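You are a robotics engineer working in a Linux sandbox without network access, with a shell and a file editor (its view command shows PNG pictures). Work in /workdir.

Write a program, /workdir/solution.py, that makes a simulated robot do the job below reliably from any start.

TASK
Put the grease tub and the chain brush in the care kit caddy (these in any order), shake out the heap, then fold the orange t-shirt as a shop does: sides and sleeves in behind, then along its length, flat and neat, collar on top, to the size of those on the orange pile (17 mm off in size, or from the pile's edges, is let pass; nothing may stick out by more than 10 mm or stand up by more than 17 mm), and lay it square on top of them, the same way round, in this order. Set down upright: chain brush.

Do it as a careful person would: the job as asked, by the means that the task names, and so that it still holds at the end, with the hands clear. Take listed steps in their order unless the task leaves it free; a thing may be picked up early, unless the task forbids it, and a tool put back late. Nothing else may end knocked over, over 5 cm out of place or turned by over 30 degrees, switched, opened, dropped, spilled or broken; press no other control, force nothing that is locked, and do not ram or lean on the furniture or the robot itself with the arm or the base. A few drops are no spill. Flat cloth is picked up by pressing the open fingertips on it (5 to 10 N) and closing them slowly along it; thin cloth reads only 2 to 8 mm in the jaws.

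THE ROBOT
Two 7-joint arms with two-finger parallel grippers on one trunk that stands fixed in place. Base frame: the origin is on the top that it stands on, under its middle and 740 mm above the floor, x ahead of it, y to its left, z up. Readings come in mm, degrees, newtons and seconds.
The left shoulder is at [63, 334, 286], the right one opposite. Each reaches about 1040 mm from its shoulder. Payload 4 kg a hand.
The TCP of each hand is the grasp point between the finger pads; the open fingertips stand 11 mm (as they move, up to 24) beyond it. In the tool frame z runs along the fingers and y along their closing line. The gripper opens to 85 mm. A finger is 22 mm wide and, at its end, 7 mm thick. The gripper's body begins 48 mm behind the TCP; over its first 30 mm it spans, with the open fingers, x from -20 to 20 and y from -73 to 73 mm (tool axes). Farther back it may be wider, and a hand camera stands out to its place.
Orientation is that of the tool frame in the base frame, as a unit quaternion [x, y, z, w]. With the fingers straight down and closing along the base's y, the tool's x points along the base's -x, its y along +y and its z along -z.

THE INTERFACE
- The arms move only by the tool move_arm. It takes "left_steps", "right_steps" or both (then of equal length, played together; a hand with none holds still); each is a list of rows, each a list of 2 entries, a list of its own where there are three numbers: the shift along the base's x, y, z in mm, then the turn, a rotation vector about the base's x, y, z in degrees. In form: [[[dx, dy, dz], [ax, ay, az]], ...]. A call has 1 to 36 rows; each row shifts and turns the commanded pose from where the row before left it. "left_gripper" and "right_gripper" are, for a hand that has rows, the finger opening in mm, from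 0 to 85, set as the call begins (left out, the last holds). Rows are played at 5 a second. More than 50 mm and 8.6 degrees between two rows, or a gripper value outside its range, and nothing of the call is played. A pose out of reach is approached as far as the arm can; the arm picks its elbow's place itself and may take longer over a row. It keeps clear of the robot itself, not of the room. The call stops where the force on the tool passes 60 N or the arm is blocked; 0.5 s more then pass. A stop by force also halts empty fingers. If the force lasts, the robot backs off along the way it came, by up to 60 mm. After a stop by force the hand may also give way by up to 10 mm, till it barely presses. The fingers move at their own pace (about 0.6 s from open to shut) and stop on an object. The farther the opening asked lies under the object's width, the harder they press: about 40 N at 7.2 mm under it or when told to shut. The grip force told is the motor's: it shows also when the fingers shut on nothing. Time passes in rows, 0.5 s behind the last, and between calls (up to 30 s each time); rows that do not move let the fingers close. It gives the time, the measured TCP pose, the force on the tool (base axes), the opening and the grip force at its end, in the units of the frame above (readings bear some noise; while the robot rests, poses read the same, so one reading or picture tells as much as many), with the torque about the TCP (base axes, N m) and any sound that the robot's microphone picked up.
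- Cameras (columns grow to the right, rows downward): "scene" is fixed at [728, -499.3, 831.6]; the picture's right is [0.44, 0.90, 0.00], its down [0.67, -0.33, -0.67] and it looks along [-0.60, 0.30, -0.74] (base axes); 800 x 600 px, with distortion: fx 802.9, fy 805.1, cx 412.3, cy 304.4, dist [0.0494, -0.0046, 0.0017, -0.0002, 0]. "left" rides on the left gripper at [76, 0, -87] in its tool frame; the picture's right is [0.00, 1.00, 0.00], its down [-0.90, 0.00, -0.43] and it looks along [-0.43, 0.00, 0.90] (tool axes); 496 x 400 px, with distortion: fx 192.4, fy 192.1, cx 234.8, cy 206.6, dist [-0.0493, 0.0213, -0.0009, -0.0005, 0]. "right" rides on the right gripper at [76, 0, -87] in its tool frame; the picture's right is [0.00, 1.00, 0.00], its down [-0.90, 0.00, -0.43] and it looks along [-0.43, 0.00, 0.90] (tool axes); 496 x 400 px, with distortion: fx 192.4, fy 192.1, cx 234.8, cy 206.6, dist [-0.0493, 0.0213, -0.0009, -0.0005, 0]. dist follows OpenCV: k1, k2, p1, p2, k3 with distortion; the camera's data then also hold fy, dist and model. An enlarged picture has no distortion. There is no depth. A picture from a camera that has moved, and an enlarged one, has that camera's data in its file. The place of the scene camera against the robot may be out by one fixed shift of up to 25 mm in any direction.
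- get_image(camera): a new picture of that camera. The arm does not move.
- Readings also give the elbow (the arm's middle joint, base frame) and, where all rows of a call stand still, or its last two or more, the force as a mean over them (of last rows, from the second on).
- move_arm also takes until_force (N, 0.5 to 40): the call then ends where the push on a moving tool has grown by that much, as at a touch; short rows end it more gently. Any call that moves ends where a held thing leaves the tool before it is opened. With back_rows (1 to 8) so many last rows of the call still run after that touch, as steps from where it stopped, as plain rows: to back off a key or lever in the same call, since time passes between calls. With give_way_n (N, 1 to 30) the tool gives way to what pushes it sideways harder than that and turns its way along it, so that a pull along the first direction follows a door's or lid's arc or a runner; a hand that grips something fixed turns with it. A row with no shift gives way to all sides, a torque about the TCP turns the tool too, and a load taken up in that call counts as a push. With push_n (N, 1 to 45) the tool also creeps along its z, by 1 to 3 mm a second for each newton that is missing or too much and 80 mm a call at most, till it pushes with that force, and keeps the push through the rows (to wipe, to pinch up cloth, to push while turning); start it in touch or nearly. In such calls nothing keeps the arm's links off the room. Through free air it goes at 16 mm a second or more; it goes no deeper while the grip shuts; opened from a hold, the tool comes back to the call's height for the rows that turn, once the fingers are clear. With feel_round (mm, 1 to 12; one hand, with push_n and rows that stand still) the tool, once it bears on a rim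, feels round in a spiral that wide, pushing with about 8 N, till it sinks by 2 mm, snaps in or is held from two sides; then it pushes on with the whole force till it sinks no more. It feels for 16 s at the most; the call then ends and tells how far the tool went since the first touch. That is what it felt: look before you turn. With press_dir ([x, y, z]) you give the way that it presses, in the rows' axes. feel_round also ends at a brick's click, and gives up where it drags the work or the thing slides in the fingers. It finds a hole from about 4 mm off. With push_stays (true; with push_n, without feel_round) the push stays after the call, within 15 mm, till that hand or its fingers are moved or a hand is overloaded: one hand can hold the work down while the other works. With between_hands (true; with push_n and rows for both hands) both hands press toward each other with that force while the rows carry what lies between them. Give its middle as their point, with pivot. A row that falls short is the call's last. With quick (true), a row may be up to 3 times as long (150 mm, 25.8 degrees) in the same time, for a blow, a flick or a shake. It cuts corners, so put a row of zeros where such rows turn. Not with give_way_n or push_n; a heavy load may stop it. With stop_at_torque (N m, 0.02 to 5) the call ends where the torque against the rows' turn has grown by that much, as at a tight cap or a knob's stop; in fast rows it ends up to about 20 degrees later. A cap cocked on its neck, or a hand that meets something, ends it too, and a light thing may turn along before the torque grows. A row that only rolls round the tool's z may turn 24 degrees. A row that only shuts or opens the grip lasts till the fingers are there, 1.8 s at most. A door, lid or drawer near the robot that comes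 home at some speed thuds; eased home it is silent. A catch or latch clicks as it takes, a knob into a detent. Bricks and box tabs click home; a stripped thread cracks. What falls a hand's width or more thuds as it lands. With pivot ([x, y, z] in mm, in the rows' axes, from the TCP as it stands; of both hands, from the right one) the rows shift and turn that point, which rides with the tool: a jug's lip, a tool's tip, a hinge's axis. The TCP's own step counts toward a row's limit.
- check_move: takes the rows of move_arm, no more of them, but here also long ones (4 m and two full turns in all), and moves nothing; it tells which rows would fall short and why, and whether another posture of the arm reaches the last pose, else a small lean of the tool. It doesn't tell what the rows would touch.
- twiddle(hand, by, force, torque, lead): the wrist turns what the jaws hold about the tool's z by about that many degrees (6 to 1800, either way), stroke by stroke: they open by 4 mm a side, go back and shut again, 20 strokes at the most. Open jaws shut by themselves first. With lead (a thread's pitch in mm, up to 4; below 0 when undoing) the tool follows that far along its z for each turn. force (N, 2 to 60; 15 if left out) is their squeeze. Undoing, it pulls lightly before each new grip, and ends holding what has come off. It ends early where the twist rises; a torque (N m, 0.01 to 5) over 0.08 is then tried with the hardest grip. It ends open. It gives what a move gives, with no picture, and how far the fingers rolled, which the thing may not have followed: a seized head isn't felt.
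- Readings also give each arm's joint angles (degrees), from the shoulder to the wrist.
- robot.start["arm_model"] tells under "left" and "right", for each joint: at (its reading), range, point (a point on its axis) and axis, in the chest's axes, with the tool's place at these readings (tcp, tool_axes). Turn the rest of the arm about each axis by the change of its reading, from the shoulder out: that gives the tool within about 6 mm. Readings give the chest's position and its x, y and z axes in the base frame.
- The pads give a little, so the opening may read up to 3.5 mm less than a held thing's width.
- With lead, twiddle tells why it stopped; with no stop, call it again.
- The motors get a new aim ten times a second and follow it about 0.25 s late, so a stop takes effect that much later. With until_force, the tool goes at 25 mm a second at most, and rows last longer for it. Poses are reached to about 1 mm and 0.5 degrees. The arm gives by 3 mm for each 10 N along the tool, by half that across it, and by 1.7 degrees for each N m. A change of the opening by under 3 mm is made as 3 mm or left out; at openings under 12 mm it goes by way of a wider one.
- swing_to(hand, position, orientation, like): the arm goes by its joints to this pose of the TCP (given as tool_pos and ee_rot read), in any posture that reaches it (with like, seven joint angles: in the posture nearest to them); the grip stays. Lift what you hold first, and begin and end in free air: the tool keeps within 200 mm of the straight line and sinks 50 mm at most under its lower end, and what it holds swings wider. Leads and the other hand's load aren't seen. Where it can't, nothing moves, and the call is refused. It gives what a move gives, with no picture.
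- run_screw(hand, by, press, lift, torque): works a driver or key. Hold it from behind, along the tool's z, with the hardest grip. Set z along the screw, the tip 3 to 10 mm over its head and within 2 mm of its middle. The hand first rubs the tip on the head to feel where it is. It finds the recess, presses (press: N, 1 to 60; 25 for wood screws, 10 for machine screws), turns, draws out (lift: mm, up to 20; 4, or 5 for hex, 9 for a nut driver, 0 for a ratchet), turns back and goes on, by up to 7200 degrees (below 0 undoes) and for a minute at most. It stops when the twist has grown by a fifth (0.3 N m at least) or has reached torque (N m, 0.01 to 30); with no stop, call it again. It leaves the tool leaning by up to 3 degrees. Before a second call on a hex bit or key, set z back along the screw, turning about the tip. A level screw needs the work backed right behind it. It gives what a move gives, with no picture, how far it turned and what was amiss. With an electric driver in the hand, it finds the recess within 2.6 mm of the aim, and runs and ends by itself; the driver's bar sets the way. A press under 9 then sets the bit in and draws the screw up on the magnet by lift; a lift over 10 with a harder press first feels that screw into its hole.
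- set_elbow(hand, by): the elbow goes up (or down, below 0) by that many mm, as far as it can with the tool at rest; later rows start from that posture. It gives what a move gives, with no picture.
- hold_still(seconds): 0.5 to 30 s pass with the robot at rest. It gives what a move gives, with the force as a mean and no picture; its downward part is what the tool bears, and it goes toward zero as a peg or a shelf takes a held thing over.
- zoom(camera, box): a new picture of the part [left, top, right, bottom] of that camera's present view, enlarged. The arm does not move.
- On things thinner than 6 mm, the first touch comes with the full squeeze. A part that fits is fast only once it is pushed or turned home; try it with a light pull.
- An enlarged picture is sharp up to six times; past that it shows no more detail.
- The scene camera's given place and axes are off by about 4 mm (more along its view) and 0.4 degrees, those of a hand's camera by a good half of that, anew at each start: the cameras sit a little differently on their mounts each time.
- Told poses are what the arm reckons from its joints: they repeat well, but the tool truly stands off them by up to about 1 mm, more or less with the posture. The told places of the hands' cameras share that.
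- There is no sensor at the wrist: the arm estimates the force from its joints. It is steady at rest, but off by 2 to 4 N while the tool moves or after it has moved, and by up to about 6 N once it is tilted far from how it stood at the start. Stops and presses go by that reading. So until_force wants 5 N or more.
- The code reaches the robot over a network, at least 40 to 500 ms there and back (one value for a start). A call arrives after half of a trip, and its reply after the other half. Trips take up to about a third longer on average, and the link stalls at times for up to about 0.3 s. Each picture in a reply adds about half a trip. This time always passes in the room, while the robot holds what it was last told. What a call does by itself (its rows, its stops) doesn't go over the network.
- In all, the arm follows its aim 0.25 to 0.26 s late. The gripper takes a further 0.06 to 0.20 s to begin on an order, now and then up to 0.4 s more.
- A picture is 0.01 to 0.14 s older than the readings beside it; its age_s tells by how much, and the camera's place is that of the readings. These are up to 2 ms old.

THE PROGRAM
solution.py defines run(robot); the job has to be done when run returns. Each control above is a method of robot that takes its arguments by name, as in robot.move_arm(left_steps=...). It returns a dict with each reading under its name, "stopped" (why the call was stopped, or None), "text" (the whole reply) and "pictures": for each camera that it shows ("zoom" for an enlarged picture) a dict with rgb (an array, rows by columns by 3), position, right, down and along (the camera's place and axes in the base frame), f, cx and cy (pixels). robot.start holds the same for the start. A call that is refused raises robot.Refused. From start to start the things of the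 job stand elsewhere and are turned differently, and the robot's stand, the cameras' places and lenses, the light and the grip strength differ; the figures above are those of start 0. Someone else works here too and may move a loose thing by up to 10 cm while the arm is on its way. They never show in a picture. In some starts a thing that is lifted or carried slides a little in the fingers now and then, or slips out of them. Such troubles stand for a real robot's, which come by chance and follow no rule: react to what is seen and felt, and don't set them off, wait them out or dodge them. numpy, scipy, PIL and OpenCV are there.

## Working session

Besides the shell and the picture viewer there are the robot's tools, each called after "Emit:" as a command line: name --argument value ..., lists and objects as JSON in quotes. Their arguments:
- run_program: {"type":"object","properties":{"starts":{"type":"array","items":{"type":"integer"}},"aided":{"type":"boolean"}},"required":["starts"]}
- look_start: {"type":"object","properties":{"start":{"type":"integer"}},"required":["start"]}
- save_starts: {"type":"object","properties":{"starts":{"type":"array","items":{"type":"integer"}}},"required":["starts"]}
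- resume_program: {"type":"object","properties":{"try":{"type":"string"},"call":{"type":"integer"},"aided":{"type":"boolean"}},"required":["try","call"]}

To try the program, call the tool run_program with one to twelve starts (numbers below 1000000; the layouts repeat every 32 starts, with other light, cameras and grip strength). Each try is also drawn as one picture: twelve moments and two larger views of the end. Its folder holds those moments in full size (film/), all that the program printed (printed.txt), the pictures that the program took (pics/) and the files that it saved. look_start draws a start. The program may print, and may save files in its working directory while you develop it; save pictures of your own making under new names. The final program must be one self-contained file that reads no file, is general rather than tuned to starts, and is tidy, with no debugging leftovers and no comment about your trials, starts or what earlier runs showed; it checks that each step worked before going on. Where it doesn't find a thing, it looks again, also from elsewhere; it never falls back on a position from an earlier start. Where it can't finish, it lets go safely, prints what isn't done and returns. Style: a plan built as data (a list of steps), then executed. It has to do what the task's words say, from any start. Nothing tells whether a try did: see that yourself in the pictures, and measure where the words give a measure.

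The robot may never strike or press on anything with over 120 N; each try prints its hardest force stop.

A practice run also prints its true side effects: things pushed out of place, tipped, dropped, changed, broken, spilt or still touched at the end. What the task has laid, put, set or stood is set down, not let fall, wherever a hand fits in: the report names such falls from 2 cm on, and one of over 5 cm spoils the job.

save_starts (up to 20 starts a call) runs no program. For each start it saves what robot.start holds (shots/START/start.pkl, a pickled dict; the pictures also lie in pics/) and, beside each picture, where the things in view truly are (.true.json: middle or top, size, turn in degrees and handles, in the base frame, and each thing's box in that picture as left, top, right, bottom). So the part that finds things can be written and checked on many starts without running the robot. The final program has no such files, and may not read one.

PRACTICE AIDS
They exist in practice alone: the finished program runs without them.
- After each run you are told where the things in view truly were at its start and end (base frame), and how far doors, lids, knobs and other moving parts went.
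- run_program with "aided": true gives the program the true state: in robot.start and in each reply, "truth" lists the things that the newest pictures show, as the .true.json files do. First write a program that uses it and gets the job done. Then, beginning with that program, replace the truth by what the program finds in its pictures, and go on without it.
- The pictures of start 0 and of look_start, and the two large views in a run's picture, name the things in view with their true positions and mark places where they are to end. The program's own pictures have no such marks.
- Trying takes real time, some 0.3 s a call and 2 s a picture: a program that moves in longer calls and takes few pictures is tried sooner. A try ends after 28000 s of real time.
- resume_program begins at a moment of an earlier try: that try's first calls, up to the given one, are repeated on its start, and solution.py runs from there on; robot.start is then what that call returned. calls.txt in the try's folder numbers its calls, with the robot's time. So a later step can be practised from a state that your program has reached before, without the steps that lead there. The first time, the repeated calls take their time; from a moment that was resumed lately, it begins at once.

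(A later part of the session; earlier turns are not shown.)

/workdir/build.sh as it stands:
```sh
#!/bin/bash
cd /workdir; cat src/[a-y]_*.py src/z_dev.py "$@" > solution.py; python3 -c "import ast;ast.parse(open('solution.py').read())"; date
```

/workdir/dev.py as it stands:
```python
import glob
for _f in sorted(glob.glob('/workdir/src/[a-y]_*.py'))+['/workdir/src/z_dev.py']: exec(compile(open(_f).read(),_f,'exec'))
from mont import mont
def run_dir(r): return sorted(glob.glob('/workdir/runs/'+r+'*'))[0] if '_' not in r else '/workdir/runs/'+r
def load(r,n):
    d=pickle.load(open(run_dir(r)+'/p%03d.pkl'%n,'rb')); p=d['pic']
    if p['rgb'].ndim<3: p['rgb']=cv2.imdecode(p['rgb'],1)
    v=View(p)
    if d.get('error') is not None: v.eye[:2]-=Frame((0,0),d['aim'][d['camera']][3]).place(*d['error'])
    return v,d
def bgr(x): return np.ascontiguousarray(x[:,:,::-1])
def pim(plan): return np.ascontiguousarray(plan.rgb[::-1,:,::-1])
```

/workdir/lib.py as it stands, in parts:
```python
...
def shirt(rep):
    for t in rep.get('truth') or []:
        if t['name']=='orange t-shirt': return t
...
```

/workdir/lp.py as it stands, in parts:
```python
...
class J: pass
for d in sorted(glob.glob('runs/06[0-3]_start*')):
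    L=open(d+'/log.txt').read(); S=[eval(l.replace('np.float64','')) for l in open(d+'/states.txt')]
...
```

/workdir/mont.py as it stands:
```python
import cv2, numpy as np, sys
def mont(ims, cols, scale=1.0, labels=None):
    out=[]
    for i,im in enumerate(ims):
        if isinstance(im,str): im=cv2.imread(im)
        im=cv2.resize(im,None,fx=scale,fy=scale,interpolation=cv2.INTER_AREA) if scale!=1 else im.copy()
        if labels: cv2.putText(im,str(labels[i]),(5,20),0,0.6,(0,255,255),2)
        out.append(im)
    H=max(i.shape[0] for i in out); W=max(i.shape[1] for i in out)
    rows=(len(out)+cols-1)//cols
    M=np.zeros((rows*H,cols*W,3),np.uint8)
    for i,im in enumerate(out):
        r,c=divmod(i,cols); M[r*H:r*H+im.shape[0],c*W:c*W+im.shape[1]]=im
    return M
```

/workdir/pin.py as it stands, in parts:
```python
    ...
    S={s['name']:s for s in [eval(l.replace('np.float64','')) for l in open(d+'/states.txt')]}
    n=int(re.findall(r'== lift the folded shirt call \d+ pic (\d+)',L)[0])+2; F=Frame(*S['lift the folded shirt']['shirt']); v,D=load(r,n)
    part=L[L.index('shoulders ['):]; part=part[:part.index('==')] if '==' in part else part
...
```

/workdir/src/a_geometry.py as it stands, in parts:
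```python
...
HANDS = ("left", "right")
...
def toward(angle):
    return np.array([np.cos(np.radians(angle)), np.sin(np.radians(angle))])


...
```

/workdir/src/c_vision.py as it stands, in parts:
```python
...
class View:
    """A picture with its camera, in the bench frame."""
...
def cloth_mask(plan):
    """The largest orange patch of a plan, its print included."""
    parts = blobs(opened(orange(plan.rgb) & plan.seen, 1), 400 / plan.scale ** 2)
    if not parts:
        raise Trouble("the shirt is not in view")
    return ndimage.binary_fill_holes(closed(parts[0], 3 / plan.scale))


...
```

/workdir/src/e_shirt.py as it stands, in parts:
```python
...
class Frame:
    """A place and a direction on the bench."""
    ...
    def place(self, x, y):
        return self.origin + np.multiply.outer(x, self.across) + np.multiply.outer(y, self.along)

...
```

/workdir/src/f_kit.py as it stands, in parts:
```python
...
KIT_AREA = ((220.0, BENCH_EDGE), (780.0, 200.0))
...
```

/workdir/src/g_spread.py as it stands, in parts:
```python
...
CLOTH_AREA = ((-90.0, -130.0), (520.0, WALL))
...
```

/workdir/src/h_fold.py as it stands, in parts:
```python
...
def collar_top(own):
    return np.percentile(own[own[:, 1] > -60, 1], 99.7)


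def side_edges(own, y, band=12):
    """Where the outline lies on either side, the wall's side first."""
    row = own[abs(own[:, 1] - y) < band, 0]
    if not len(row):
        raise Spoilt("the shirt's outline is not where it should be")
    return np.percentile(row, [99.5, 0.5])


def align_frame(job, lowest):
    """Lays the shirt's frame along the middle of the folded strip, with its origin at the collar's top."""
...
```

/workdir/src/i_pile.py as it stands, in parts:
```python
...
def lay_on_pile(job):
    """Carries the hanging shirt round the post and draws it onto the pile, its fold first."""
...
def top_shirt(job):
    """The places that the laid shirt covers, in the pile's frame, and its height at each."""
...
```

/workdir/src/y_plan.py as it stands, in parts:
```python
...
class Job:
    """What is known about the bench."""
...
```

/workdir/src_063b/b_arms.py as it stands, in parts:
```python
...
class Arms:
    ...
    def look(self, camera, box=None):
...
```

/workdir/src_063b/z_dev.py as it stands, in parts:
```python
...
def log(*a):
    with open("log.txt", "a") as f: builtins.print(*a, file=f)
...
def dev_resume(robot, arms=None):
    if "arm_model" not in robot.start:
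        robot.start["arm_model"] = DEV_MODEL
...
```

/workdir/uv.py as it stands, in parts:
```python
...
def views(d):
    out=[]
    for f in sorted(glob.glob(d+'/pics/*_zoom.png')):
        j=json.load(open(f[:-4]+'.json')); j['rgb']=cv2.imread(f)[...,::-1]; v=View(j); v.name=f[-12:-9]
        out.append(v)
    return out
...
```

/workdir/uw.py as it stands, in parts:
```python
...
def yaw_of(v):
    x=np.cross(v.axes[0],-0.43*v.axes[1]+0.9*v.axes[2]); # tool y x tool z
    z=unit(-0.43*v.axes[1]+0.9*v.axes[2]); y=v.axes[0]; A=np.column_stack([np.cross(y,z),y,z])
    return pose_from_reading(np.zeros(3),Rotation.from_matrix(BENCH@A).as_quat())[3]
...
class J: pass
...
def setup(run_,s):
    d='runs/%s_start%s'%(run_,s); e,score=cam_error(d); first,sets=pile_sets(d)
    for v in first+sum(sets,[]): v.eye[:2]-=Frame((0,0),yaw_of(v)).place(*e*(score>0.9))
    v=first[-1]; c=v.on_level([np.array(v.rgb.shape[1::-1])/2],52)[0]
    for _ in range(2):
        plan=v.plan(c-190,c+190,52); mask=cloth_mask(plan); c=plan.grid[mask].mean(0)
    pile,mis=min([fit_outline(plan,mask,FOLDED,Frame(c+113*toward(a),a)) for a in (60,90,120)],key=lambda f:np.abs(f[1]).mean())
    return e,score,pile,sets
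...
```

View /workdir/v/a.png

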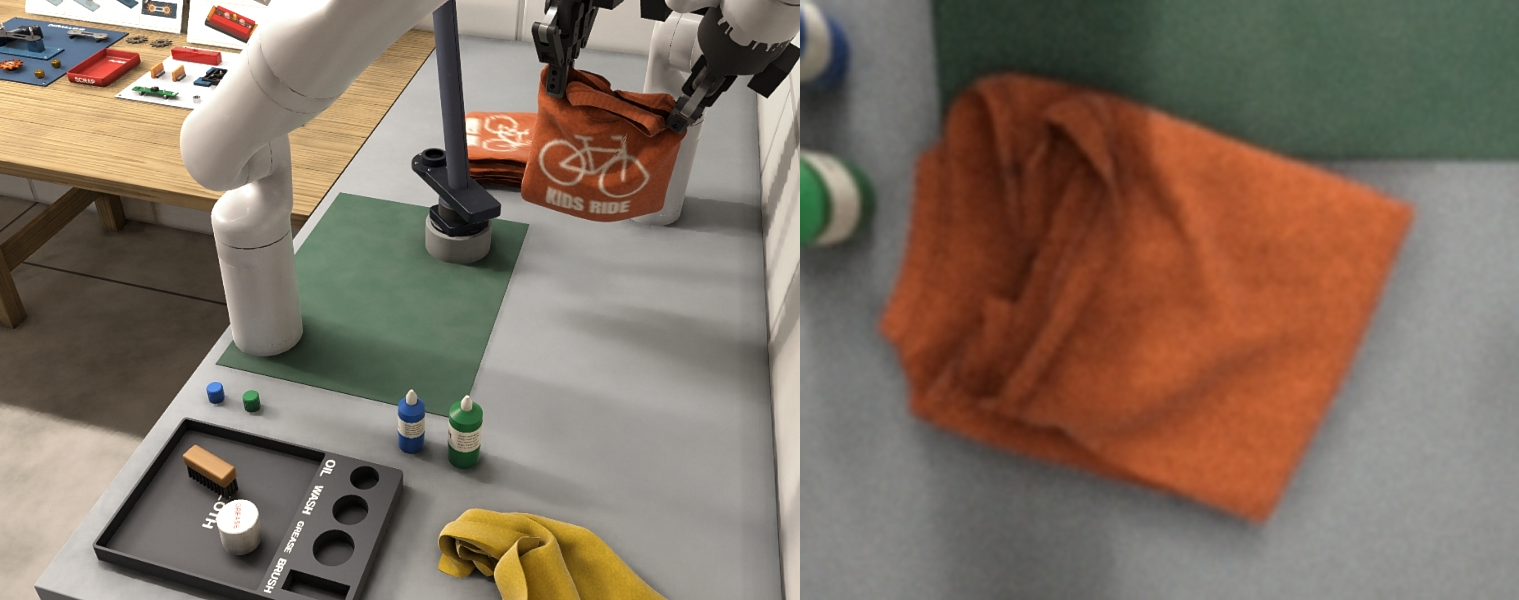

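```bash
cd /workdir; cat > uk.py <<'EOF'
from uv import *
import builtins
for s in sys.argv[2:]:
    d='runs/%s_start%s'%(sys.argv[1],s); out=[]
    for f in sorted(glob.glob(d+'/pics/*.png'))[3:]:
        if int(f.split('/')[-1][:3])>125 or 'left' in f: continue
        j=json.load(open(f[:-4]+'.json')); j['rgb']=cv2.imread(f)[...,::-1]; v=View(j)
        if v.eye[0]<300 or v.eye[1]>100: continue
        if 'zoom' in f and v.eye[2]>400:
            r=[fn(v,*KIT_AREA) for fn in (find_tub,find_brush)]
        elif 'right' in f and v.eye[2]<260: r=[fn(v,v.eye[:2]-150,v.eye[:2]+150) for fn in (find_tub,find_brush)]
        else: continue
        print(s,f.split('/')[-1],v.eye.round(),[x and (x.origin.round().tolist(),round(x.angle)) for x in r])
EOF
python3 uk.py 064 101 102 105 106 108 109 2>&1 | grep -v -i warn; grep -c "not in the jaws\|met something" runs/06[0-3]*/printed.txt | grep -v ":0"
```

```text
101 016_zoom.png [490.  -3. 469.] [([402.0, -15.0], 90), ([423.0, -93.0], 93)]
101 021_right.png [453.  73. 192.] [([402.0, -16.0], 90), None]
101 033_zoom.png [490.  -3. 470.] [([577.0, -77.0], 90), ([423.0, -92.0], 90)]
101 046_right.png [423.  39. 182.] [([385.0, -88.0], 90), ([423.0, -88.0], 92)]
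101 054_zoom.png [491.  -4. 470.] [([577.0, -77.0], 90), ([409.0, -22.0], 91)]
101 066_right.png [407.  79. 197.] [None, ([410.0, -23.0], 90)]
101 078_zoom.png [490.  -3. 469.] [([577.0, -77.0], 90), ([520.0, -144.0], 90)]
102 015_zoom.png [489.  -2. 470.] [([399.0, -8.0], 90), ([415.0, -87.0], 74)]
102 020_right.png [443.  69. 204.] [([400.0, -8.0], 90), None]
102 028_zoom.png [491.  -3. 470.] [([382.0, -49.0], 90), ([415.0, -87.0], 74)]
102 033_right.png [308.  78. 156.] [([384.0, -50.0], 90), None]
102 045_zoom.png [489.  -3. 470.] [([576.0, -79.0], 90), ([415.0, -87.0], 74)]
102 058_right.png [450.  39. 171.] [([580.0, -82.0], 90), ([416.0, -87.0], 74)]
102 070_zoom.png [490.  -3. 470.] [([576.0, -79.0], 90), ([520.0, -143.0], 74)]
105 015_zoom.png [491.  -3. 471.] [([412.0, -6.0], 90), ([401.0, -92.0], 78)]
105 021_right.png [456.  71. 197.] [([411.0, -6.0], 90), None]
105 032_zoom.png [490.  -4. 470.] [([584.0, -79.0], 90), ([401.0, -92.0], 78)]
105 045_right.png [432.  35. 171.] [([581.0, -82.0], 90), ([401.0, -91.0], 78)]
105 053_zoom.png [491.  -2. 469.] [([584.0, -79.0], 90), ([409.0, -33.0], 77)]
105 064_right.png [436.  80. 182.] [([387.0, 80.0], 90), ([408.0, -34.0], 77)]
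105 073_zoom.png [490.  -3. 470.] [([585.0, -79.0], 90), ([524.0, -113.0], 84)]
105 085_right.png [521. -39. 202.] [([584.0, -79.0], 90), ([524.0, -111.0], 84)]
105 111_zoom.png [490.  -2. 470.] [([584.0, -79.0], 90), ([574.0, -146.0], 0)]
106 015_zoom.png [490.  -3. 468.] [([516.0, -5.0], 90), ([488.0, -81.0], 89)]
106 020_right.png [463.  48. 215.] [([516.0, -5.0], 90), ([490.0, -77.0], 85)]
106 026_zoom.png [491.  -2. 471.] [([487.0, -14.0], 90), ([489.0, -81.0], 89)]
106 031_right.png [487.  63. 203.] [([487.0, -13.0], 90), None]
106 043_zoom.png [489.  -2. 470.] [([675.0, -77.0], 90), ([489.0, -80.0], 89)]
106 054_right.png [491.   8. 197.] [None, ([489.0, -81.0], 90)]
106 065_zoom.png [490.  -4. 470.] [([676.0, -77.0], 90), ([620.0, -142.0], 90)]
108 016_zoom.png [490.  -3. 470.] [([399.0, -8.0], 90), ([380.0, -78.0], 94)]
108 021_right.png [444.  70. 203.] [([400.0, -7.0], 90), None]
108 033_zoom.png [492.  -4. 470.] [([575.0, -76.0], 90), ([380.0, -78.0], 94)]
108 047_right.png [357.  66. 156.] [None, None]
108 055_zoom.png [491.  -4. 469.] [([575.0, -76.0], 90), ([431.0, -71.0], 102)]
108 067_right.png [429. -85. 229.] [([576.0, -79.0], 90), ([434.0, -75.0], 102)]
108 079_zoom.png [490.  -2. 470.] [([575.0, -76.0], 90), ([521.0, -137.0], 101)]
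109 015_zoom.png [490.  -3. 468.] [([405.0, -19.0], 90), ([424.0, -88.0], 90)]
109 020_right.png [456.  68. 191.] [([406.0, -18.0], 90), None]
109 033_zoom.png [491.  -3. 470.] [([562.0, -93.0], 90), ([423.0, -88.0], 92)]
109 046_right.png [419.  42. 183.] [([566.0, -91.0], 90), ([424.0, -84.0], 94)]
109 058_zoom.png [489.  -3. 469.] [([562.0, -93.0], 90), ([522.0, -145.0], 92)]
runs/061_start64/printed.txt:1
runs/061_start67/printed.txt:1
runs/061_start83/printed.txt:1
```

```bash
cd /workdir; sed -n 40,94p src/z_dev.py; python3 - <<'EOF' 2>&1 | grep -v -i warn
from uw import *
e,score,pile,sets=setup('064','101'); print(e,score,pile.origin,pile.angle)
d='runs/064_start101'; v=[v for v in views(d) if v.name=='218'][0]; v.eye[:2]-=Frame((0,0),yaw_of(v)).place(*e)
plan=v.plan(np.add(CLOTH_AREA[0], [-60, 0]), CLOTH_AREA[1],12); mask=cloth_mask(plan)
job=J(); job.sight=plan,mask; c=plan.grid[mask].mean(0); job.shirt=Frame(c+118*toward(-17),-17)
own=align_frame(job,-200); own=align_frame(job,-200)
rows = np.array([side_edges(own, -50, 6), side_edges(own, -90, 25)])
places, top = np.array([rows[:, 1].max() + 20, rows[:, 0].min() - 20]), collar_top(own)
fold = np.mean([own[abs(own[:, 0] - x) < 15, 1].min() for x in places / 2])
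inner = top - np.clip(85 + 1.6 * (top - fold - 235), 70, 115)
print(job.shirt.origin,job.shirt.angle,rows,np.ptp(places), inner - fold + 5,top-fold-16)
EOF
grep -l "start.*" /dev/null; for d in runs/05*_start* runs/06[0-3]*_start*; do s=${d##*start}; if [ $((s%32)) = 5 ]; then echo $d $(grep -h "^pile" $d/log.txt 2>/dev/null| head -1) $(grep -c TROUBLE $d/log.txt); fi; done
```

```text
    DEV["t"] = time.time()
def dev_draw(name, plan, mask=None, points=(), lines=()):
    im = np.ascontiguousarray(plan.rgb[:, :, ::-1])
    if mask is not None:
        cv2.drawContours(im, cv2.findContours(mask.astype(np.uint8), cv2.RETR_LIST, cv2.CHAIN_APPROX_NONE)[0], -1, (255, 255, 0), 1)
    px = lambda p: np.round((np.asarray(p)[..., :2] - plan.low) / plan.scale).astype(np.int32)
    for l in lines:
        cv2.polylines(im, [px(l)], True, (255, 0, 0), 1)
    for p in points:
        cv2.circle(im, tuple(px(p).tolist()), 4, (0, 255, 0), -1)
    cv2.imwrite("d%03d_%s.jpg" % (DEV["n"], name), im[::-1])

def dev_thing(robot, name, key="centre"):
    for t in robot.start.get("truth") or []:
        if t["name"] == name and key in t:
            return BENCH.T @ t[key]
def dev_variant(robot, n):
    return int(abs(robot.start["left_tool_pos"][0] + robot.start["right_tool_pos"][1]) * 10) % n

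def dev_save(job, name):
    fr = lambda f: None if f is None else (f.origin.round(1).tolist(), round(float(f.angle), 2))
    state = {"name": name, "call": DEV.get("calls", 0), "time": job.arms.reading["time_s"], "caddy": fr(job.caddy), "bottles": [(c.round().tolist(), h) for c, h in job.bottles],
             "places": {k: fr(f) for k, f in job.places.items()}, "shirt": fr(job.shirt), "pile": fr(job.pile), "held": job.held and [float(x) for x in job.held],
             "aim": {h: q.round(2).tolist() for h, q in job.arms.aim.items()}}
    with open("states.txt", "a") as f: builtins.print(repr(state), file=f)
def dev_job(robot, run='', name=''):
    dev_resume(robot)
    job = Job(robot)
    st = min([s for s in DEV_STATES if run in s['run'] and name in s['name']], key=lambda s: sum(norm(np.array(s["aim"][h][:3]) - job.arms.aim[h][:3]) for h in HANDS) + abs(s.get("time", robot.start["time_s"]) - robot.start["time_s"]) * 100)
    fr = lambda f: None if f is None else Frame(*f)
    job.caddy, job.shirt, job.pile = fr(st["caddy"]), fr(st["shirt"]), fr(st["pile"])
    job.held = st.get("held")
    job.bottles = [(np.array(c), h) for c, h in st["bottles"]]
    job.places = {k: fr(f) for k, f in st["places"].items()}
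    job.arms.things = kit_rods(job)
    DEV["calls"] = st["call"]; DEV["start"] = st["run"]
    log("resumed", st["run"], st["name"], st["call"], robot.start["time_s"])
    return job
def dev_resume(robot, arms=None):
    if "arm_model" not in robot.start:
        robot.start["arm_model"] = DEV_MODEL
DEV_MODEL = {'left': {'at': [46.39, 37.13, 1.99, 43.58, -1.21, 99.3, 134.96], 'range': [[-175.0, 175.0], [-126.0, 126.0], [-175.0, 175.0], [2.0, 145.0], [-175.0, 175.0], [-117.0, 117.0], [-175.0, 175.0]], 'point': [[60.0, 330.0, -128.3], [63.9, 333.7, 0.0], [156.1, 246.2, 167.8], [239.2, 149.7, 335.4], [380.1, -0.3, 369.0], [453.9, -74.3, 386.1], [453.8, -74.5, 218.6]], 'axis': [[0.0, 0.0, -1.0], [0.7241, 0.6897, 0.0], [0.4163, -0.4371, 0.7973], [0.7046, 0.7093, 0.0209], [0.6977, -0.6978, 0.1618], [0.7071, 0.7071, 0.0001], [0.0001, 0.0, -1.0]], 'slides': [False, False, False, False, False, False, False], 'tcp': [453.8, -74.5, 76.6], 'tool_axes': [[-1.0, -0.0006, -0.0001], [-0.0006, 1.0, 0.0], [0.0001, 0.0, -1.0]]}, 'right': {'at': [-13.77, 17.53, 31.51, 77.56, -9.08, 87.4, -135.48], 'range': [[-175.0, 175.0], [-126.0, 126.0], [-175.0, 175.0], [2.0, 145.0], [-175.0, 175.0], [-117.0, 117.0], [-175.0, 175.0]], 'point': [[60.0, -330.0, -128.3], [58.7, -335.2, 0.0], [118.7, -356.5, 200.6], [184.7, -367.0, 400.3], [337.6, -508.4, 389.8], [413.2, -582.5, 385.0], [413.3, -582.3, 217.6]], 'axis': [[0.0, 0.0, 1.0], [0.238, 0.9713, 0.0], [-0.2925, 0.0717, -0.9536], [0.6869, 0.7095, -0.1574], [-0.7126, 0.7001, 0.0453], [0.7008, 0.7134, 0.0003], [-0.0002, -0.0002, 1.0]], 'slides': [False, False, False, False, False, False, False], 'tcp': [413.4, -582.3, 75.5], 'tool_axes': [[-1.0, -0.0005, -0.0002], [-0.0005, 1.0, 0.0002], [0.0002, 0.0002, -1.0]]}}


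def shots(arms, down=200, half=130):
    q = (arms.aim["left"] + arms.aim["right"]) / 2
    arms.look("scene", arms.look("scene").box_round([[q[0] + a, q[1] + b, z] for a in (-half, half) for b in (-half, half) for z in (max(q[2] - down, 0), q[2] + 20)]))




def snap(job, name):
    job.arms.look("scene")
    C = job.shirt.own(dev_corners()[:, :2]).round().astype(int)
    log("snap", name, "n%d,%d h%d,%d %d,%d" % (*C[4], *C[0], *C[1]), job.arms.gap("left"), job.arms.gap("right"))
[-0.29021504  4.11287919] 0.9992786049842834 [-230.17013304   39.95913054] 92.86970825221016
[355.30800756 117.97488545] -23.27235931351614 [[ 98.36193865 -96.80475271]
 [ 97.62842611 -98.16001792]] 154.4331788151925 152.71242360354006 222.8126273274332
runs/054_start5 1
runs/055_start5 pile [-232. 40.] 92.7 1.6 1
runs/059_start5 pile [-231. 38.] 92.8 1.6 0
runs/061_start69 4
runs/062_start37 pile [-233. 39.] 92.9 1.5 0
```

```bash
cd /workdir; cat > ex40.py <<'EOF'


def run(robot):
    dev_resume(robot)
    job = Job(robot)
    job.pile = Frame((-230.2, 40.0), 92.87); job.held = (154.4, 152.7, 222.8)
    job.arms.camera_error["left"] += [-0.3, 4.1]
    job.arms.opening = {h: 0 for h in HANDS}
    go = job.arms.go
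    def go2(*a, **k):
        r = go(*a, **k)
        if job.arms.aim["left"][2] < 260: job.arms.look("scene")
        return r
    job.arms.go = go2
    lay_on_pile(job)
    job.arms.go = go
    top_shirt(job)
EOF
./build.sh ex40.py
```

```text
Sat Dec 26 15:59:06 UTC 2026
```

Emit:
resume_program --try "runs/064_start101" --call 207 --aided true

```text
start 101: the program ran to its end; ended at 506 s after 46 calls; force stops 0; side effects: none; picture: runs/065_start101/film.png
truly, at the start (base frame, mm): grease tub middle [275.0, -295.0, 19.0], turned -45.0 degrees; care kit caddy top [304.0, -471.0, 4.0], turned -45.0 degrees; chain brush middle [236.0, -365.0, 18.0], turned -43.0 degrees; orange t-shirt middle [350.0, 29.0, 22.0], its own corners (two of the hem, then the upper outer ends) [[310.0, 68.0, 3.0], [357.0, 27.0, 2.0], [304.0, -24.0, 1.0], [442.0, 111.0, 1.0]], the middle of its top edge [400.0, -1.0, 2.0], 22% lying open; care kit caddy middle [335.0, -440.0, 11.0], turned -45.0 degrees; oil bottle middle [320.0, -250.0, 44.0], turned -45.0 degrees; wash bottle middle [364.0, -206.0, 49.0], turned -45.0 degrees; bottle cap middle [178.0, -392.0, 10.0], turned -45.0 degrees; yellow polishing cloth middle [517.0, -225.0, 16.0], its own corners [[541.0, -240.0, 1.0], [476.0, -301.0, 1.0], [583.0, -285.0, 48.0], [618.0, -147.0, 1.0]], 27% lying open; bottle cap middle [144.0, -426.0, 10.0], turned -45.0 degrees
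truly, at the end (base frame, mm): grease tub middle [356.0, -462.0, 23.0], turned -45.0 degrees; care kit caddy top [304.0, -471.0, 4.0], turned -45.0 degrees; chain brush middle [269.0, -468.0, 22.0], turned -44.0 degrees; orange t-shirt middle [-216.0, 67.0, 50.0], its own corners (two of the hem, then the upper outer ends) [[-196.0, 185.0, 81.0], [-129.0, 145.0, 61.0], [-203.0, 59.0, 78.0], [-320.0, -47.0, 1.0]], the middle of its top edge [-136.0, 57.0, 50.0], 32% lying open; folded orange t-shirt middle [-207.0, 116.0, 10.0], turned -41.0 degrees; folded orange t-shirt middle [-227.0, 169.0, 22.0], turned -69.0 degrees; folded orange t-shirt middle [-253.0, 221.0, 49.0], turned -93.0 degrees; wash bottle middle [364.0, -206.0, 49.0], turned -45.0 degrees; oil bottle middle [320.0, -250.0, 44.0], turned -45.0 degrees
```

```bash
cd /workdir; cut -c1-190 runs/065_start101/log.txt | grep -v "pic "
```

```text
#1 l 10 r836 t438.9 [-87, 103, 261, -149, 0, 0] e0.9 F [2, 0, 3] gap 4.0  sw-11 q 72 -14 -23 121 -5 71 100 
#1 r 10 r836 t438.9 [44, 182, 262, 211, -17, -17] e1.3 F [1, 0, 0] gap 8.0  sw-20 q 39 30 -36 80 -5 80 95 
#2 elbow left by 3 sw -11 -> -11 want 0 [ 72. -14. -24. 121.  -6.  72. 100.] 440.1 [ 0.8  0.1 -0.7 -0.   0.3 -0. ]  []
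#3 elbow right by -19 sw -21 -> -34 want -32 [ 31.  36. -54.  80.   5.  81.  85.] 441.8 [ 0.5 -0.  -0.2 -0.2  0.   0.2]  []
#4 l  2 r 15 t443.1 [-122, 89, 266, -153, 4, 2] e0.7 F [3, -1, 3] gap 4.0  sw-16 q 75 -15 -33 120 -4 73 92 
#4 r  2 r 15 t443.1 [14, 160, 267, 207, -12, -13] e1.5 F [0, -1, -1] gap 8.0  sw-29 q 37 31 -52 82 6 78 75 
#5 elbow left by 6 sw -17 -> -17 want 0 [ 75. -16. -33. 120.  -5.  73.  92.] 444.2 [ 0.5 -0.4 -0.1 -0.3  0.3 -0.2]  []
#6 l  2 r  9 t445.7 [-157, 77, 271, -157, 4, 2] e0.7 F [3, 1, 2] gap 4.0  sw-19 q 77 -16 -38 118 -6 75 88 
#6 r  2 r  9 t445.7 [-16, 139, 272, 204, -13, -13] e1.1 F [0, -1, 0] gap 8.0  sw-28 q 42 30 -51 83 5 77 68 
#7 elbow left by 8 sw -19 -> -19 want 0 [ 77. -16. -39. 118.  -6.  75.  88.] 446.8 [ 0.5 -0.  -0.5 -0.3  0.1  0. ]  []
#8 l  2 r  9 t448.1 [-192, 64, 277, -160, 3, 2] e0.6 F [2, 0, 3] gap 4.0  sw-19 q 78 -15 -45 116 -7 76 84 
#8 r  2 r  9 t448.1 [-46, 117, 277, 200, -13, -13] e1.2 F [0, 0, -2] gap 8.0  sw-27 q 46 29 -50 83 4 76 60 
#9 elbow left by 9 sw -20 -> -20 want 0 [ 79. -16. -45. 116.  -7.  76.  84.] 449.3 [ 0.7  0.1 -0.  -0.4 -0.   0. ]  []
#10 l  2 r  9 t450.5 [-233, 53, 277, -165, 0, 0] e0.5 F [1, 0, 2] gap 4.0  sw-21 q 81 -16 -47 115 -11 75 84 
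#10 r  2 r  9 t450.5 [-85, 94, 276, 195, -17, -17] e1.0 F [0, 0, 0] gap 8.0  sw-28 q 49 31 -50 82 0 74 55 
#11 elbow left by 11 sw -21 -> -19 want 0 [ 86. -15. -45. 116. -11.  75.  83.] 451.8 [ 0.7  0.2 -0.2 -0.4  0.2 -0. ]  []
#12 l  2 r 11 t453.1 [-275, 42, 276, -169, 0, 0] e0.8 F [3, 0, 4] gap 4.0  sw-17 q 86 -12 -53 113 -10 74 77 
#12 r  2 r 11 t453.1 [-123, 72, 277, 191, -17, -17] e1.7 F [0, 1, -1] gap 8.0  sw-28 q 55 31 -49 81 0 72 46 
#13 l  2 r  6 t454.3 [-317, 31, 276, -174, 0, 0] e0.4 F [2, 1, 2] gap 4.0  sw-9 q 88 -6 -66 109 -5 72 66 
#13 r  2 r  6 t454.3 [-163, 49, 277, 186, -17, -17] e0.6 F [0, 0, 0] gap 8.0  sw-27 q 63 32 -46 79 0 71 37 
#14 elbow left by 2 sw -9 -> -10 want 0 [ 88.  -6. -66. 110.  -6.  73.  67.] 456.1 [ 0.5  0.1 -0.4 -0.2  0.1 -0.2]  []
#15 l  2 r 14 t457.4 [-313, 0, 277, -175, 0, 0] e0.3 F [0, 0, 2] gap 4.0  sw7 q 90 5 -72 106 5 72 55 
#15 r  2 r 14 t457.4 [-159, 15, 277, 185, -17, -17] e0.8 F [0, 0, 0] gap 8.0  sw-25 q 63 28 -48 84 -1 68 35 
#16 elbow left by 1 sw 7 -> 7 want 0 [ 91.   6. -72. 106.   6.  72.  55.] 458.5 [ 0.3 -0.2  0.2 -0.3  0.   0. ]  []
#17 l  2 r 14 t460.7 [-308, -32, 276, -175, 0, 0] e1.2 F [0, 0, 2] gap 4.0  sw15 q 97 12 -69 102 12 73 50 
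#17 r  2 r 14 t460.7 [-154, -18, 277, 184, -17, -17] e1.3 F [-2, -1, -1] gap 8.0  sw-23 q 63 25 -49 89 -3 65 32 
#18 elbow left by 8 sw 16 -> 1 want 0 [150.   4.  -6. 104.   1.  72.  64.] 463.9 [ 0.8 -0.1 -0.1 -0.   0.2 -0.2]  []
#19 l 11 r 29 t466.9 [-295, -188, 264, -177, 4, 0] e1.2 F [1, 2, 3] gap 4.0  sw4 q 145 24 -8 78 7 78 68 
#19 r 11 r 29 t466.9 [-141, -178, 264, 183, 27, -46] e1.7 F [0, 0, 0] gap 8.0  sw-36 q 93 54 -43 61 -9 106 5 
#20 elbow right by -25 sw -36 -> -49 want -48 [ 89.  59. -58.  62.  -1. 106.  -3.] 469.8 [ 0.6  1.2 -0.6  0.1  0.1  0.2]  []
#21 l 20 r 33 t474.6 [-303, -27, 73, -178, 0, 0] e1.0 F [0, -2, 4] gap 4.0  sw5 q 146 22 -10 126 8 31 59 
#21 r 20 r 33 t474.6 [-149, -18, 72, 183, -12, -21] e1.5 F [0, 0, 0] gap 8.0  sw-41 q 63 52 -54 100 22 45 17 
#23 l  2 r  8 t476.8 [-304, -27, 72, -178, 0, 0] e0.7 F [1, -2, 3] gap 35.9  sw5 q 146 23 -10 126 8 31 59 
#23 r  2 r  8 t476.8 [-149, -18, 72, 183, -12, -21] e1.5 F [0, 0, 0] gap 35.9  sw-41 q 63 51 -54 100 22 45 16 
#25 l  8 r 11 t480.2 [-307, 41, 74, -178, 0, 0] e0.7 F [-1, -2, 1] gap 35.9  sw3 q 152 17 -10 136 6 26 54 
#25 r  8 r 11 t480.2 [-153, 48, 83, 183, -17, -17] e1.2 F [1, 0, 1] gap 35.9  sw-42 q 57 52 -55 97 24 45 22 
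#27 l  4 r  3 t482.6 [-308, 31, 123, -178, 0, 0] e1.1 F [1, 0, 3] gap 35.9  sw3 q 149 10 -12 130 3 39 58 
#27 r  4 r  3 t482.6 [-153, 39, 135, 183, -17, -17] e0.8 F [-1, 1, 0] gap 35.9  sw-41 q 56 47 -59 96 20 50 22 
#29 elbow right by -21 sw -42 -> -49 want -48 [ 54.  52. -67.  96.  30.  53.  14.] 484.9 [-0.1  0.2  0.5 -0.2  0.1  0. ]  []
#30 l  6 r  2 t487.0 [-329, -24, 240, -178, 0, 0] e0.8 F [1, 0, 2] gap 35.9  sw2 q 146 6 -14 108 1 65 60 
#30 r  6 r  2 t487.0 [-125, -15, 241, 183, -13, -12] e0.7 F [-1, -1, 0] gap 35.9  sw-42 q 52 36 -75 95 22 64 8 
#32 elbow right by -15 sw -43 -> -49 want -48 [ 51.  40. -81.  96.  28.  67.   4.] 489.4 [-0.1 -0.6  0.7 -0.2 -0.1  0.2]  []
#33 r  6 r  2 t491.5 [-49, 111, 260, 170, 0, 0] e0.9 F [0, 0, 0] gap 35.9  sw-41 q 51 35 -69 85 33 82 2 
#35 elbow right by -17 sw -41 -> -51 want -48 [ 50.  41. -80.  85.  41.  87.  -4.] 493.5 [ 0.5  0.3 -0.3 -0.3  0.1  0.1]  []
#36 r  8 r  2 t496.0 [200, 150, 300, 120, 0, 0] e0.6 F [-1, 1, 0] gap 35.9  sw-39 q -2 28 -89 95 28 84 -14 
#38 l  8 r  1 t499.0 [-203, -34, 300, -120, 0, 0] e0.9 F [0, 0, 1] gap 60.0  sw0 q 131 0 -5 102 0 76 28 
#41 l  2 r  1 t501.6 [-264, 1, 298, -121, 0, 0] e1.2 F [2, -2, 1] gap 60.0  sw0 q 136 -2 -12 106 0 76 16 
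#44 l  4 r  1 t504.5 [-143, -70, 299, -120, 8, 0] e0.4 F [1, 0, 2] gap 60.0  sw1 q 127 5 -7 98 9 76 27 
PILE 9
edges [[-62.0, -195.0], [93.0, 1.0]] high 36.0
```

```bash
cd /workdir; cat > ex40.py <<'EOF'


def run(robot):
    dev_resume(robot)
    job = Job(robot)
    job.pile = Frame((-230.2, 40.0), 92.87); job.held = (154.4, 152.7, 222.8)
    job.arms.camera_error["left"] += [-0.3, 4.1]
    job.arms.opening = {h: 0 for h in HANDS}
    go = job.arms.go
    def go2(*a, **k):
        r = go(*a, **k)
        job.arms.look("scene"); job.arms.look("left"); job.arms.look("right")
        if job.arms.aim["left"][2] < 260: raise SystemError
        return r
    job.arms.go = go2
    job.arms.look("scene"); job.arms.look("left"); job.arms.look("right")
    try: lay_on_pile(job)
    except SystemError: pass
EOF
./build.sh ex40.py
```

```text
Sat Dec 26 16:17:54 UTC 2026
```

Emit:
resume_program --try "runs/064_start101" --call 207 --aided true

```text
start 101: the program ran to its end; ended at 502 s after 67 calls; force stops 0; side effects: club tee is still touched; picture: runs/066_start101/film.png
truly, at the start (base frame, mm): grease tub middle [275.0, -295.0, 19.0], turned -45.0 degrees; care kit caddy top [304.0, -471.0, 4.0], turned -45.0 degrees; chain brush middle [236.0, -365.0, 18.0], turned -43.0 degrees; orange t-shirt middle [350.0, 29.0, 22.0], its own corners (two of the hem, then the upper outer ends) [[310.0, 68.0, 3.0], [357.0, 27.0, 2.0], [304.0, -24.0, 1.0], [442.0, 111.0, 1.0]], the middle of its top edge [400.0, -1.0, 2.0], 22% lying open; care kit caddy middle [335.0, -440.0, 11.0], turned -45.0 degrees; oil bottle middle [320.0, -250.0, 44.0], turned -45.0 degrees; wash bottle middle [364.0, -206.0, 49.0], turned -45.0 degrees; bottle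 cap middle [178.0, -392.0, 10.0], turned -45.0 degrees; yellow polishing cloth middle [517.0, -225.0, 16.0], its own corners [[541.0, -240.0, 1.0], [476.0, -301.0, 1.0], [583.0, -285.0, 48.0], [618.0, -147.0, 1.0]], 27% lying open; bottle cap middle [144.0, -426.0, 10.0], turned -45.0 degrees
truly, at the end (base frame, mm): grease tub middle [356.0, -462.0, 23.0], turned -45.0 degrees; care kit caddy top [304.0, -471.0, 4.0], turned -45.0 degrees; chain brush middle [269.0, -468.0, 22.0], turned -44.0 degrees; orange t-shirt middle [-219.0, 68.0, 75.0], its own corners (two of the hem, then the upper outer ends) [[-215.0, 178.0, 94.0], [-134.0, 118.0, 97.0], [-214.0, 81.0, 106.0], [-256.0, -13.0, 1.0]], the middle of its top edge [-129.0, 74.0, 76.0], 26% lying open; folded orange t-shirt middle [-206.0, 112.0, 52.0], turned -42.0 degrees; folded orange t-shirt middle [-199.0, 123.0, 31.0], turned -41.0 degrees; folded orange t-shirt middle [-205.0, 120.0, 10.0], turned -43.0 degrees; battery middle [-540.0, -90.0, 14.0], turned 45.0 degrees; battery middle [-571.0, -59.0, 14.0], turned 45.0 degrees
```

```bash
cd /workdir; grep "pic .*scene\|^#[0-9]* l " runs/066_start101/log.txt | cut -c1-150; python3 - <<'EOF'
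from dev import *
ims=[]
for n in (1,4,16,25,31,34):
    try: v,d=load('066_start101',n)
    except Exception as e: print(e); continue
    ims.append(bgr(v.rgb)[0:330,0:460])
ims+=[ims[0]*0]*(6-len(ims))
cv2.imwrite('v/a.png',np.vstack([np.hstack(ims[:3]),np.hstack(ims[3:])]))
EOF
```

```text
#1 pic 1 scene  [[105, 174, 346], [145, 262, 348], [117, 188, 301], [149, 233, 320], [158, 237, 309]] open 0.11 top 359.0
#4 l 10 r 17 t440.3 [-88, 102, 262, -149, 0, 0] e0.5 F [3, 0, 3] gap 4.0  sw-10 q 72 -14 -23 121 -5 72 100 
#5 pic 4 scene  [[-66, 116, 285], [22, 173, 290], [18, 107, 205], [41, 113, 179], [42, 163, 243]] open 0.14 top 301.0
#10 l  2 r 15 t446.2 [-122, 90, 267, -153, 3, 2] e0.4 F [2, 0, 2] gap 4.0  sw-16 q 75 -16 -32 120 -4 73 92 
#11 pic 7 scene  [[-101, 101, 291], [-11, 151, 293], [-10, 103, 197], [-19, 50, 23], [11, 146, 247]] open 0.14 top 306.0
#15 l  2 r  8 t450.3 [-157, 76, 272, -156, 4, 2] e0.7 F [2, 2, 2] gap 4.0  sw-19 q 77 -16 -38 118 -6 75 88 
#16 pic 10 scene  [[-136, 86, 296], [-42, 132, 298], [-44, 83, 202], [-54, 37, 27], [-20, 126, 253]] open 0.14 top 311.0
#20 l  2 r 11 t455.2 [-192, 64, 277, -160, 3, 2] e0.2 F [3, 1, 2] gap 4.0  sw-20 q 79 -15 -44 116 -7 76 84 
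#21 pic 13 scene  [[-170, 72, 301], [-74, 113, 302], [-77, 63, 207], [-95, 14, 33], [-50, 104, 258]] open 0.14 top 316.0
#25 l  2 r  8 t459.3 [-233, 52, 276, -165, 0, 0] e0.7 F [3, 0, 3] gap 4.0  sw-20 q 82 -15 -46 115 -12 75 85 
#26 pic 16 scene  [[-209, 60, 299], [-111, 94, 304], [-121, 42, 211], [-120, 9, 38], [-91, 84, 261]] open 0.14 top 315.0
#30 l  2 r  9 t463.5 [-275, 42, 276, -169, 0, 0] e0.5 F [2, -1, 3] gap 4.0  sw-16 q 87 -12 -53 113 -10 74 76 
#31 pic 19 scene  [[-251, 47, 299], [-151, 74, 303], [-161, 21, 211], [-124, 13, 48], [-130, 62, 261]] open 0.13 top 314.0
#34 l  2 r  6 t466.4 [-316, 31, 276, -174, 0, 0] e0.7 F [3, -1, 2] gap 4.0  sw-9 q 86 -6 -67 109 -5 72 66 
#35 pic 22 scene  [[-291, 34, 299], [-189, 53, 303], [-205, 1, 211], [-170, 8, 64], [-170, 39, 261]] open 0.13 top 315.0
#39 l  2 r 13 t471.1 [-313, 0, 277, -175, 0, 0] e0.3 F [1, 1, 2] gap 4.0  sw7 q 90 6 -73 106 6 72 54 
#40 pic 25 scene  [[-287, 3, 299], [-185, 21, 302], [-202, -30, 210], [-172, -12, 64], [-167, 6, 261]] open 0.13 top 314.0
#44 l  2 r 10 t475.4 [-308, -31, 276, -175, 0, 0] e1.1 F [0, 1, 2] gap 4.0  sw16 q 97 13 -70 102 12 73 50 
#45 pic 28 scene  [[-283, -28, 299], [-180, -12, 302], [-197, -64, 210], [-165, -48, 64], [-163, -28, 260]] open 0.13 top 314.0
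#49 l  2 r 10 t479.4 [-305, -63, 276, -176, 0, 0] e0.7 F [1, 1, 2] gap 4.0  sw22 q 101 18 -67 97 17 75 48 
#50 pic 31 scene  [[-279, -60, 299], [-177, -42, 300], [-194, -100, 213], [-163, -86, 63], [-160, -64, 261]] open 0.13 top 312.0
#54 l  2 r 11 t484.1 [-300, -93, 276, -177, 9, -9] e0.7 F [2, 1, 2] gap 4.0  sw14 q 118 13 -53 99 25 71 43 
#55 pic 34 scene  [[-278, -88, 301], [-177, -74, 292], [-179, -135, 206], [-152, -110, 64], [-153, -98, 258]] open 0.13 top 311.0
#59 l  7 r 17 t490.5 [-295, -188, 264, -177, 4, 0] e1.1 F [1, 1, 3] gap 4.0  sw5 q 143 25 -10 78 8 78 67 
#60 pic 37 scene  [[-270, -187, 287], [-177, -170, 263], [-163, -231, 185], [-159, -224, 13], [-145, -197, 250]] open 0.12 top 293.0
#64 l 20 r 33 t500.0 [-303, -27, 72, -177, 0, 0] e1.2 F [1, -1, 4] gap 4.0  sw4 q 147 23 -10 126 7 31 58 
#65 pic 40 scene  [[-278, -26, 93], [-178, -11, 97], [-208, -95, 106], [-172, -190, 1], [-144, -39, 76]] open 0.26 top 113.0
```

View /workdir/v/a.png

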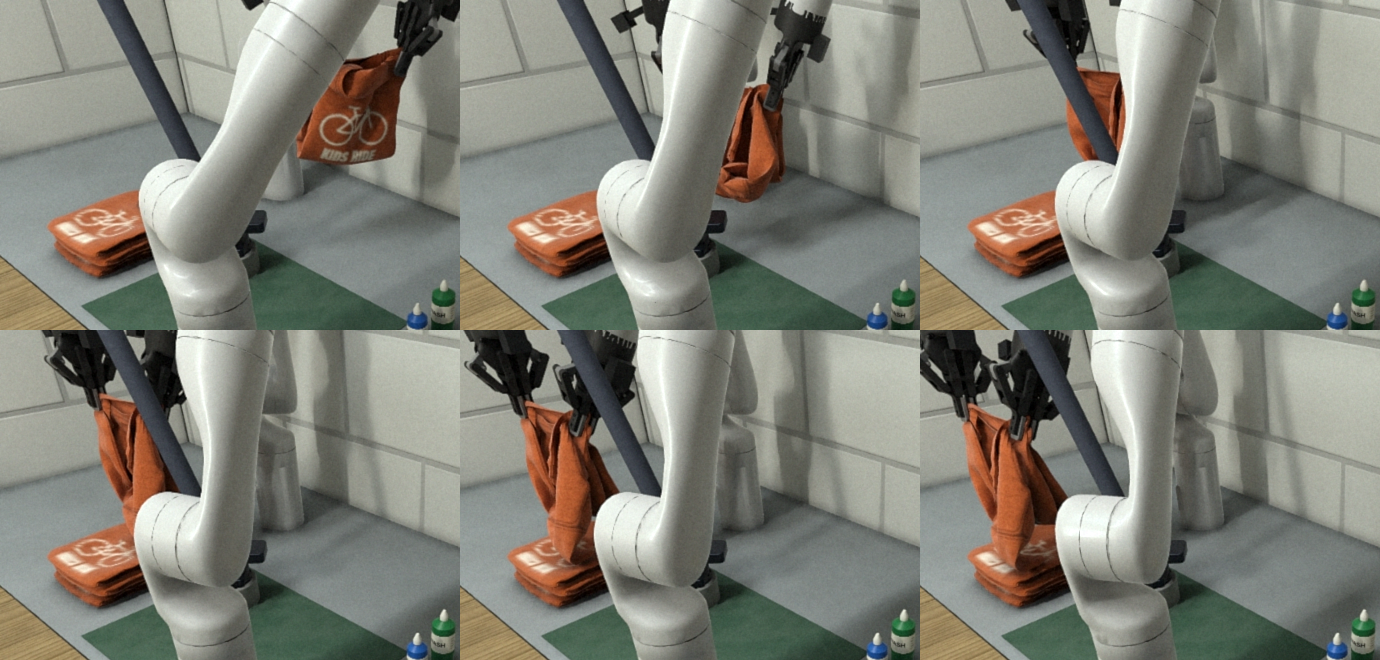

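```bash
cd /workdir; cat > lg.py <<'EOF'
from dev import *
import re,sys
rows=[]
for d in sorted(glob.glob('runs/05[4-9]_start*')+glob.glob('runs/06[0-3]_start*')):
    if not os.path.exists(d+'/log.txt'): continue
    L=open(d+'/log.txt').read()
    for part in L.split('== lift the folded shirt')[1:]:
        body,_,rest=part.partition('\n== ')
        lay=re.findall(r'^layers ([\d.]+) ([\d.]+)',body,re.M); again=re.findall(r'^layers again (.*)',body,re.M)
        if not lay: continue
        pic=re.findall(r'scene  (\[\[.*\]\]) open',body)
        g=np.array(lay,float); txt=''
        if pic:
            C=np.array(eval(pic[-1])); txt='z %s'%C[:,2].tolist()
        end=re.findall(r'PILE',rest); first=re.findall(r'pic \d+ left zoom (\[\[.*\]\]) open ([\d.]+) top ([\d.]+)',rest)
        if first and end: txt+=' laid z %s top %s'%(np.array(eval(first[0][0]))[:,2].tolist(),first[0][2])
        rows.append((g[-1].min(),'%-12s %s %s %s %s'%(d[5:].replace('_start','_'),' '.join('%.1f/%.1f'%tuple(x) for x in g),'again' if again else '','TROUBLE' if 'TROUBLE' in body else '',txt)))
rows.sort(); print(len(rows)); print('\n'.join(r[1] for r in rows[:34])); print(np.percentile([r[0] for r in rows],[25,50,75]))
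EOF
python3 lg.py 2>&1 | tail -40
```

```text
Traceback (most recent call last):
  File "/workdir/lg.py", line 5, in <module>
    if not os.path.exists(d+'/log.txt'): continue
           ^^
NameError: name 'os' is not defined. Did you forget to import 'os'?
```

```bash
cd /workdir; sed -i 's/^import re,sys/import re,sys,os/' lg.py; python3 lg.py 2>&1 | tail -40
```

```text
65
059_0        0.0/8.0  TROUBLE 
059_16       0.0/5.1  TROUBLE 
059_1        2.1/7.6    laid z [73, 2, 67, 71, 101] top 125.0
061_85       6.8/7.7 4.1/7.1 4.1/7.1   z [322, 334, 260, 241, 328] laid z [76, 76, 78, 82, 78] top 105.0
060_14       7.9/4.3   z [356, 328, 253, 282, 310] laid z [69, 76, 75, 92, 99] top 113.0
060_30       4.6/8.7   z [332, 335, 280, 266, 330] laid z [71, 73, 78, 80, 74] top 112.0
061_65       6.2/8.6 4.7/8.2 4.7/7.4   z [309, 329, 290, 283, 327] laid z [68, 69, 82, 105, 70] top 115.0
061_93       8.8/7.5 4.7/7.3 4.7/7.3   z [320, 339, 264, 294, 317] laid z [73, 72, 79, 74, 73] top 112.0
059_8        4.8/7.8    laid z [50, 64, 68, 77, 64] top 107.0
060_23       4.8/8.8   z [328, 353, 281, 298, 312] laid z [68, 70, 73, 84, 83] top 113.0
061_83       5.6/7.6 4.8/7.2 4.8/7.2   z [89, 334, 247, 222, 316] laid z [18, 66, 61, 63, 64] top 105.0
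057_3        6.7/4.9    laid z [67, 71, 67, 87, 72] top 109.0
059_13       4.9/7.3    laid z [68, 64, 81, 92, 90] top 117.0
057_2        5.5/6.7    laid z [67, 69, 69, 88, 83] top 107.0
059_19       5.5/8.8    laid z [67, 72, 71, 93, 78] top 116.0
059_5        5.9/6.4    laid z [71, 75, 63, 63, 97] top 109.0
062_40       6.2/8.6 5.9/8.6 5.9/8.6 again  z [328, 337, 274, 282, 323] laid z [76, 73, 75, 75, 74] top 114.0
062_51       6.3/7.3 5.9/7.3 5.9/7.3   z [341, 355, 285, 302, 328] laid z [69, 72, 72, 73, 94] top 102.0
060_6        7.2/6.0   z [350, 331, 250, 252, 325] laid z [76, 84, 77, 83, 82] top 103.0
059_23       7.1/6.3    laid z [63, 47, 71, 75, 99] top 122.0
060_25       6.3/6.6   z [336, 344, 249, 283, 317] laid z [85, 77, 67, 81, 96] top 116.0
060_1        7.1/6.4   z [337, 325, 244, 232, 322]
061_67       7.7/6.7 6.4/6.7 6.4/6.7   z [325, 324, 288, 255, 320] laid z [64, 64, 72, 79, 64] top 98.0
062_50       9.0/6.7 8.3/6.7 8.3/6.4 again  z [327, 336, 328, 304, 317] laid z [70, 70, 84, 82, 75] top 107.0
057_4        6.5/7.2    laid z [71, 70, 74, 87, 76] top 107.0
061_87       6.8/8.5 6.5/8.0 6.5/8.0   z [328, 347, 270, 311, 317] laid z [67, 69, 71, 87, 64] top 106.0
062_55       8.7/6.5 7.6/6.5 7.6/6.5   z [340, 165, 313, 260, 332] laid z [65, 61, 77, 72, 64] top 121.0
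057_13       6.6/6.6    laid z [70, 70, 88, 78, 67] top 103.0
060_21       6.6/6.6   z [317, 340, 252, 262, 264] laid z [73, 85, 110, 118, 83] top 138.0
062_32       8.1/7.2 7.2/6.7 7.2/6.7 again  z [327, 345, 279, 284, 321] laid z [68, 73, 67, 77, 72] top 103.0
063_2        8.1/7.0 7.0/6.7 7.0/6.7 again  z [332, 326, 301, 241, 316] laid z [71, 71, 82, 95, 71] top 109.0
059_4        6.8/7.2    laid z [73, 77, 74, 81, 98] top 122.0
060_26       6.8/8.4   z [329, 338, 263, 294, 317] laid z [73, 74, 75, 80, 68] top 102.0
061_82       6.8/8.4 6.8/8.1 6.8/8.1   z [314, 337, 285, 330, 319] laid z [66, 66, 72, 79, 90] top 116.0
[5.9 6.8 7.3]
```

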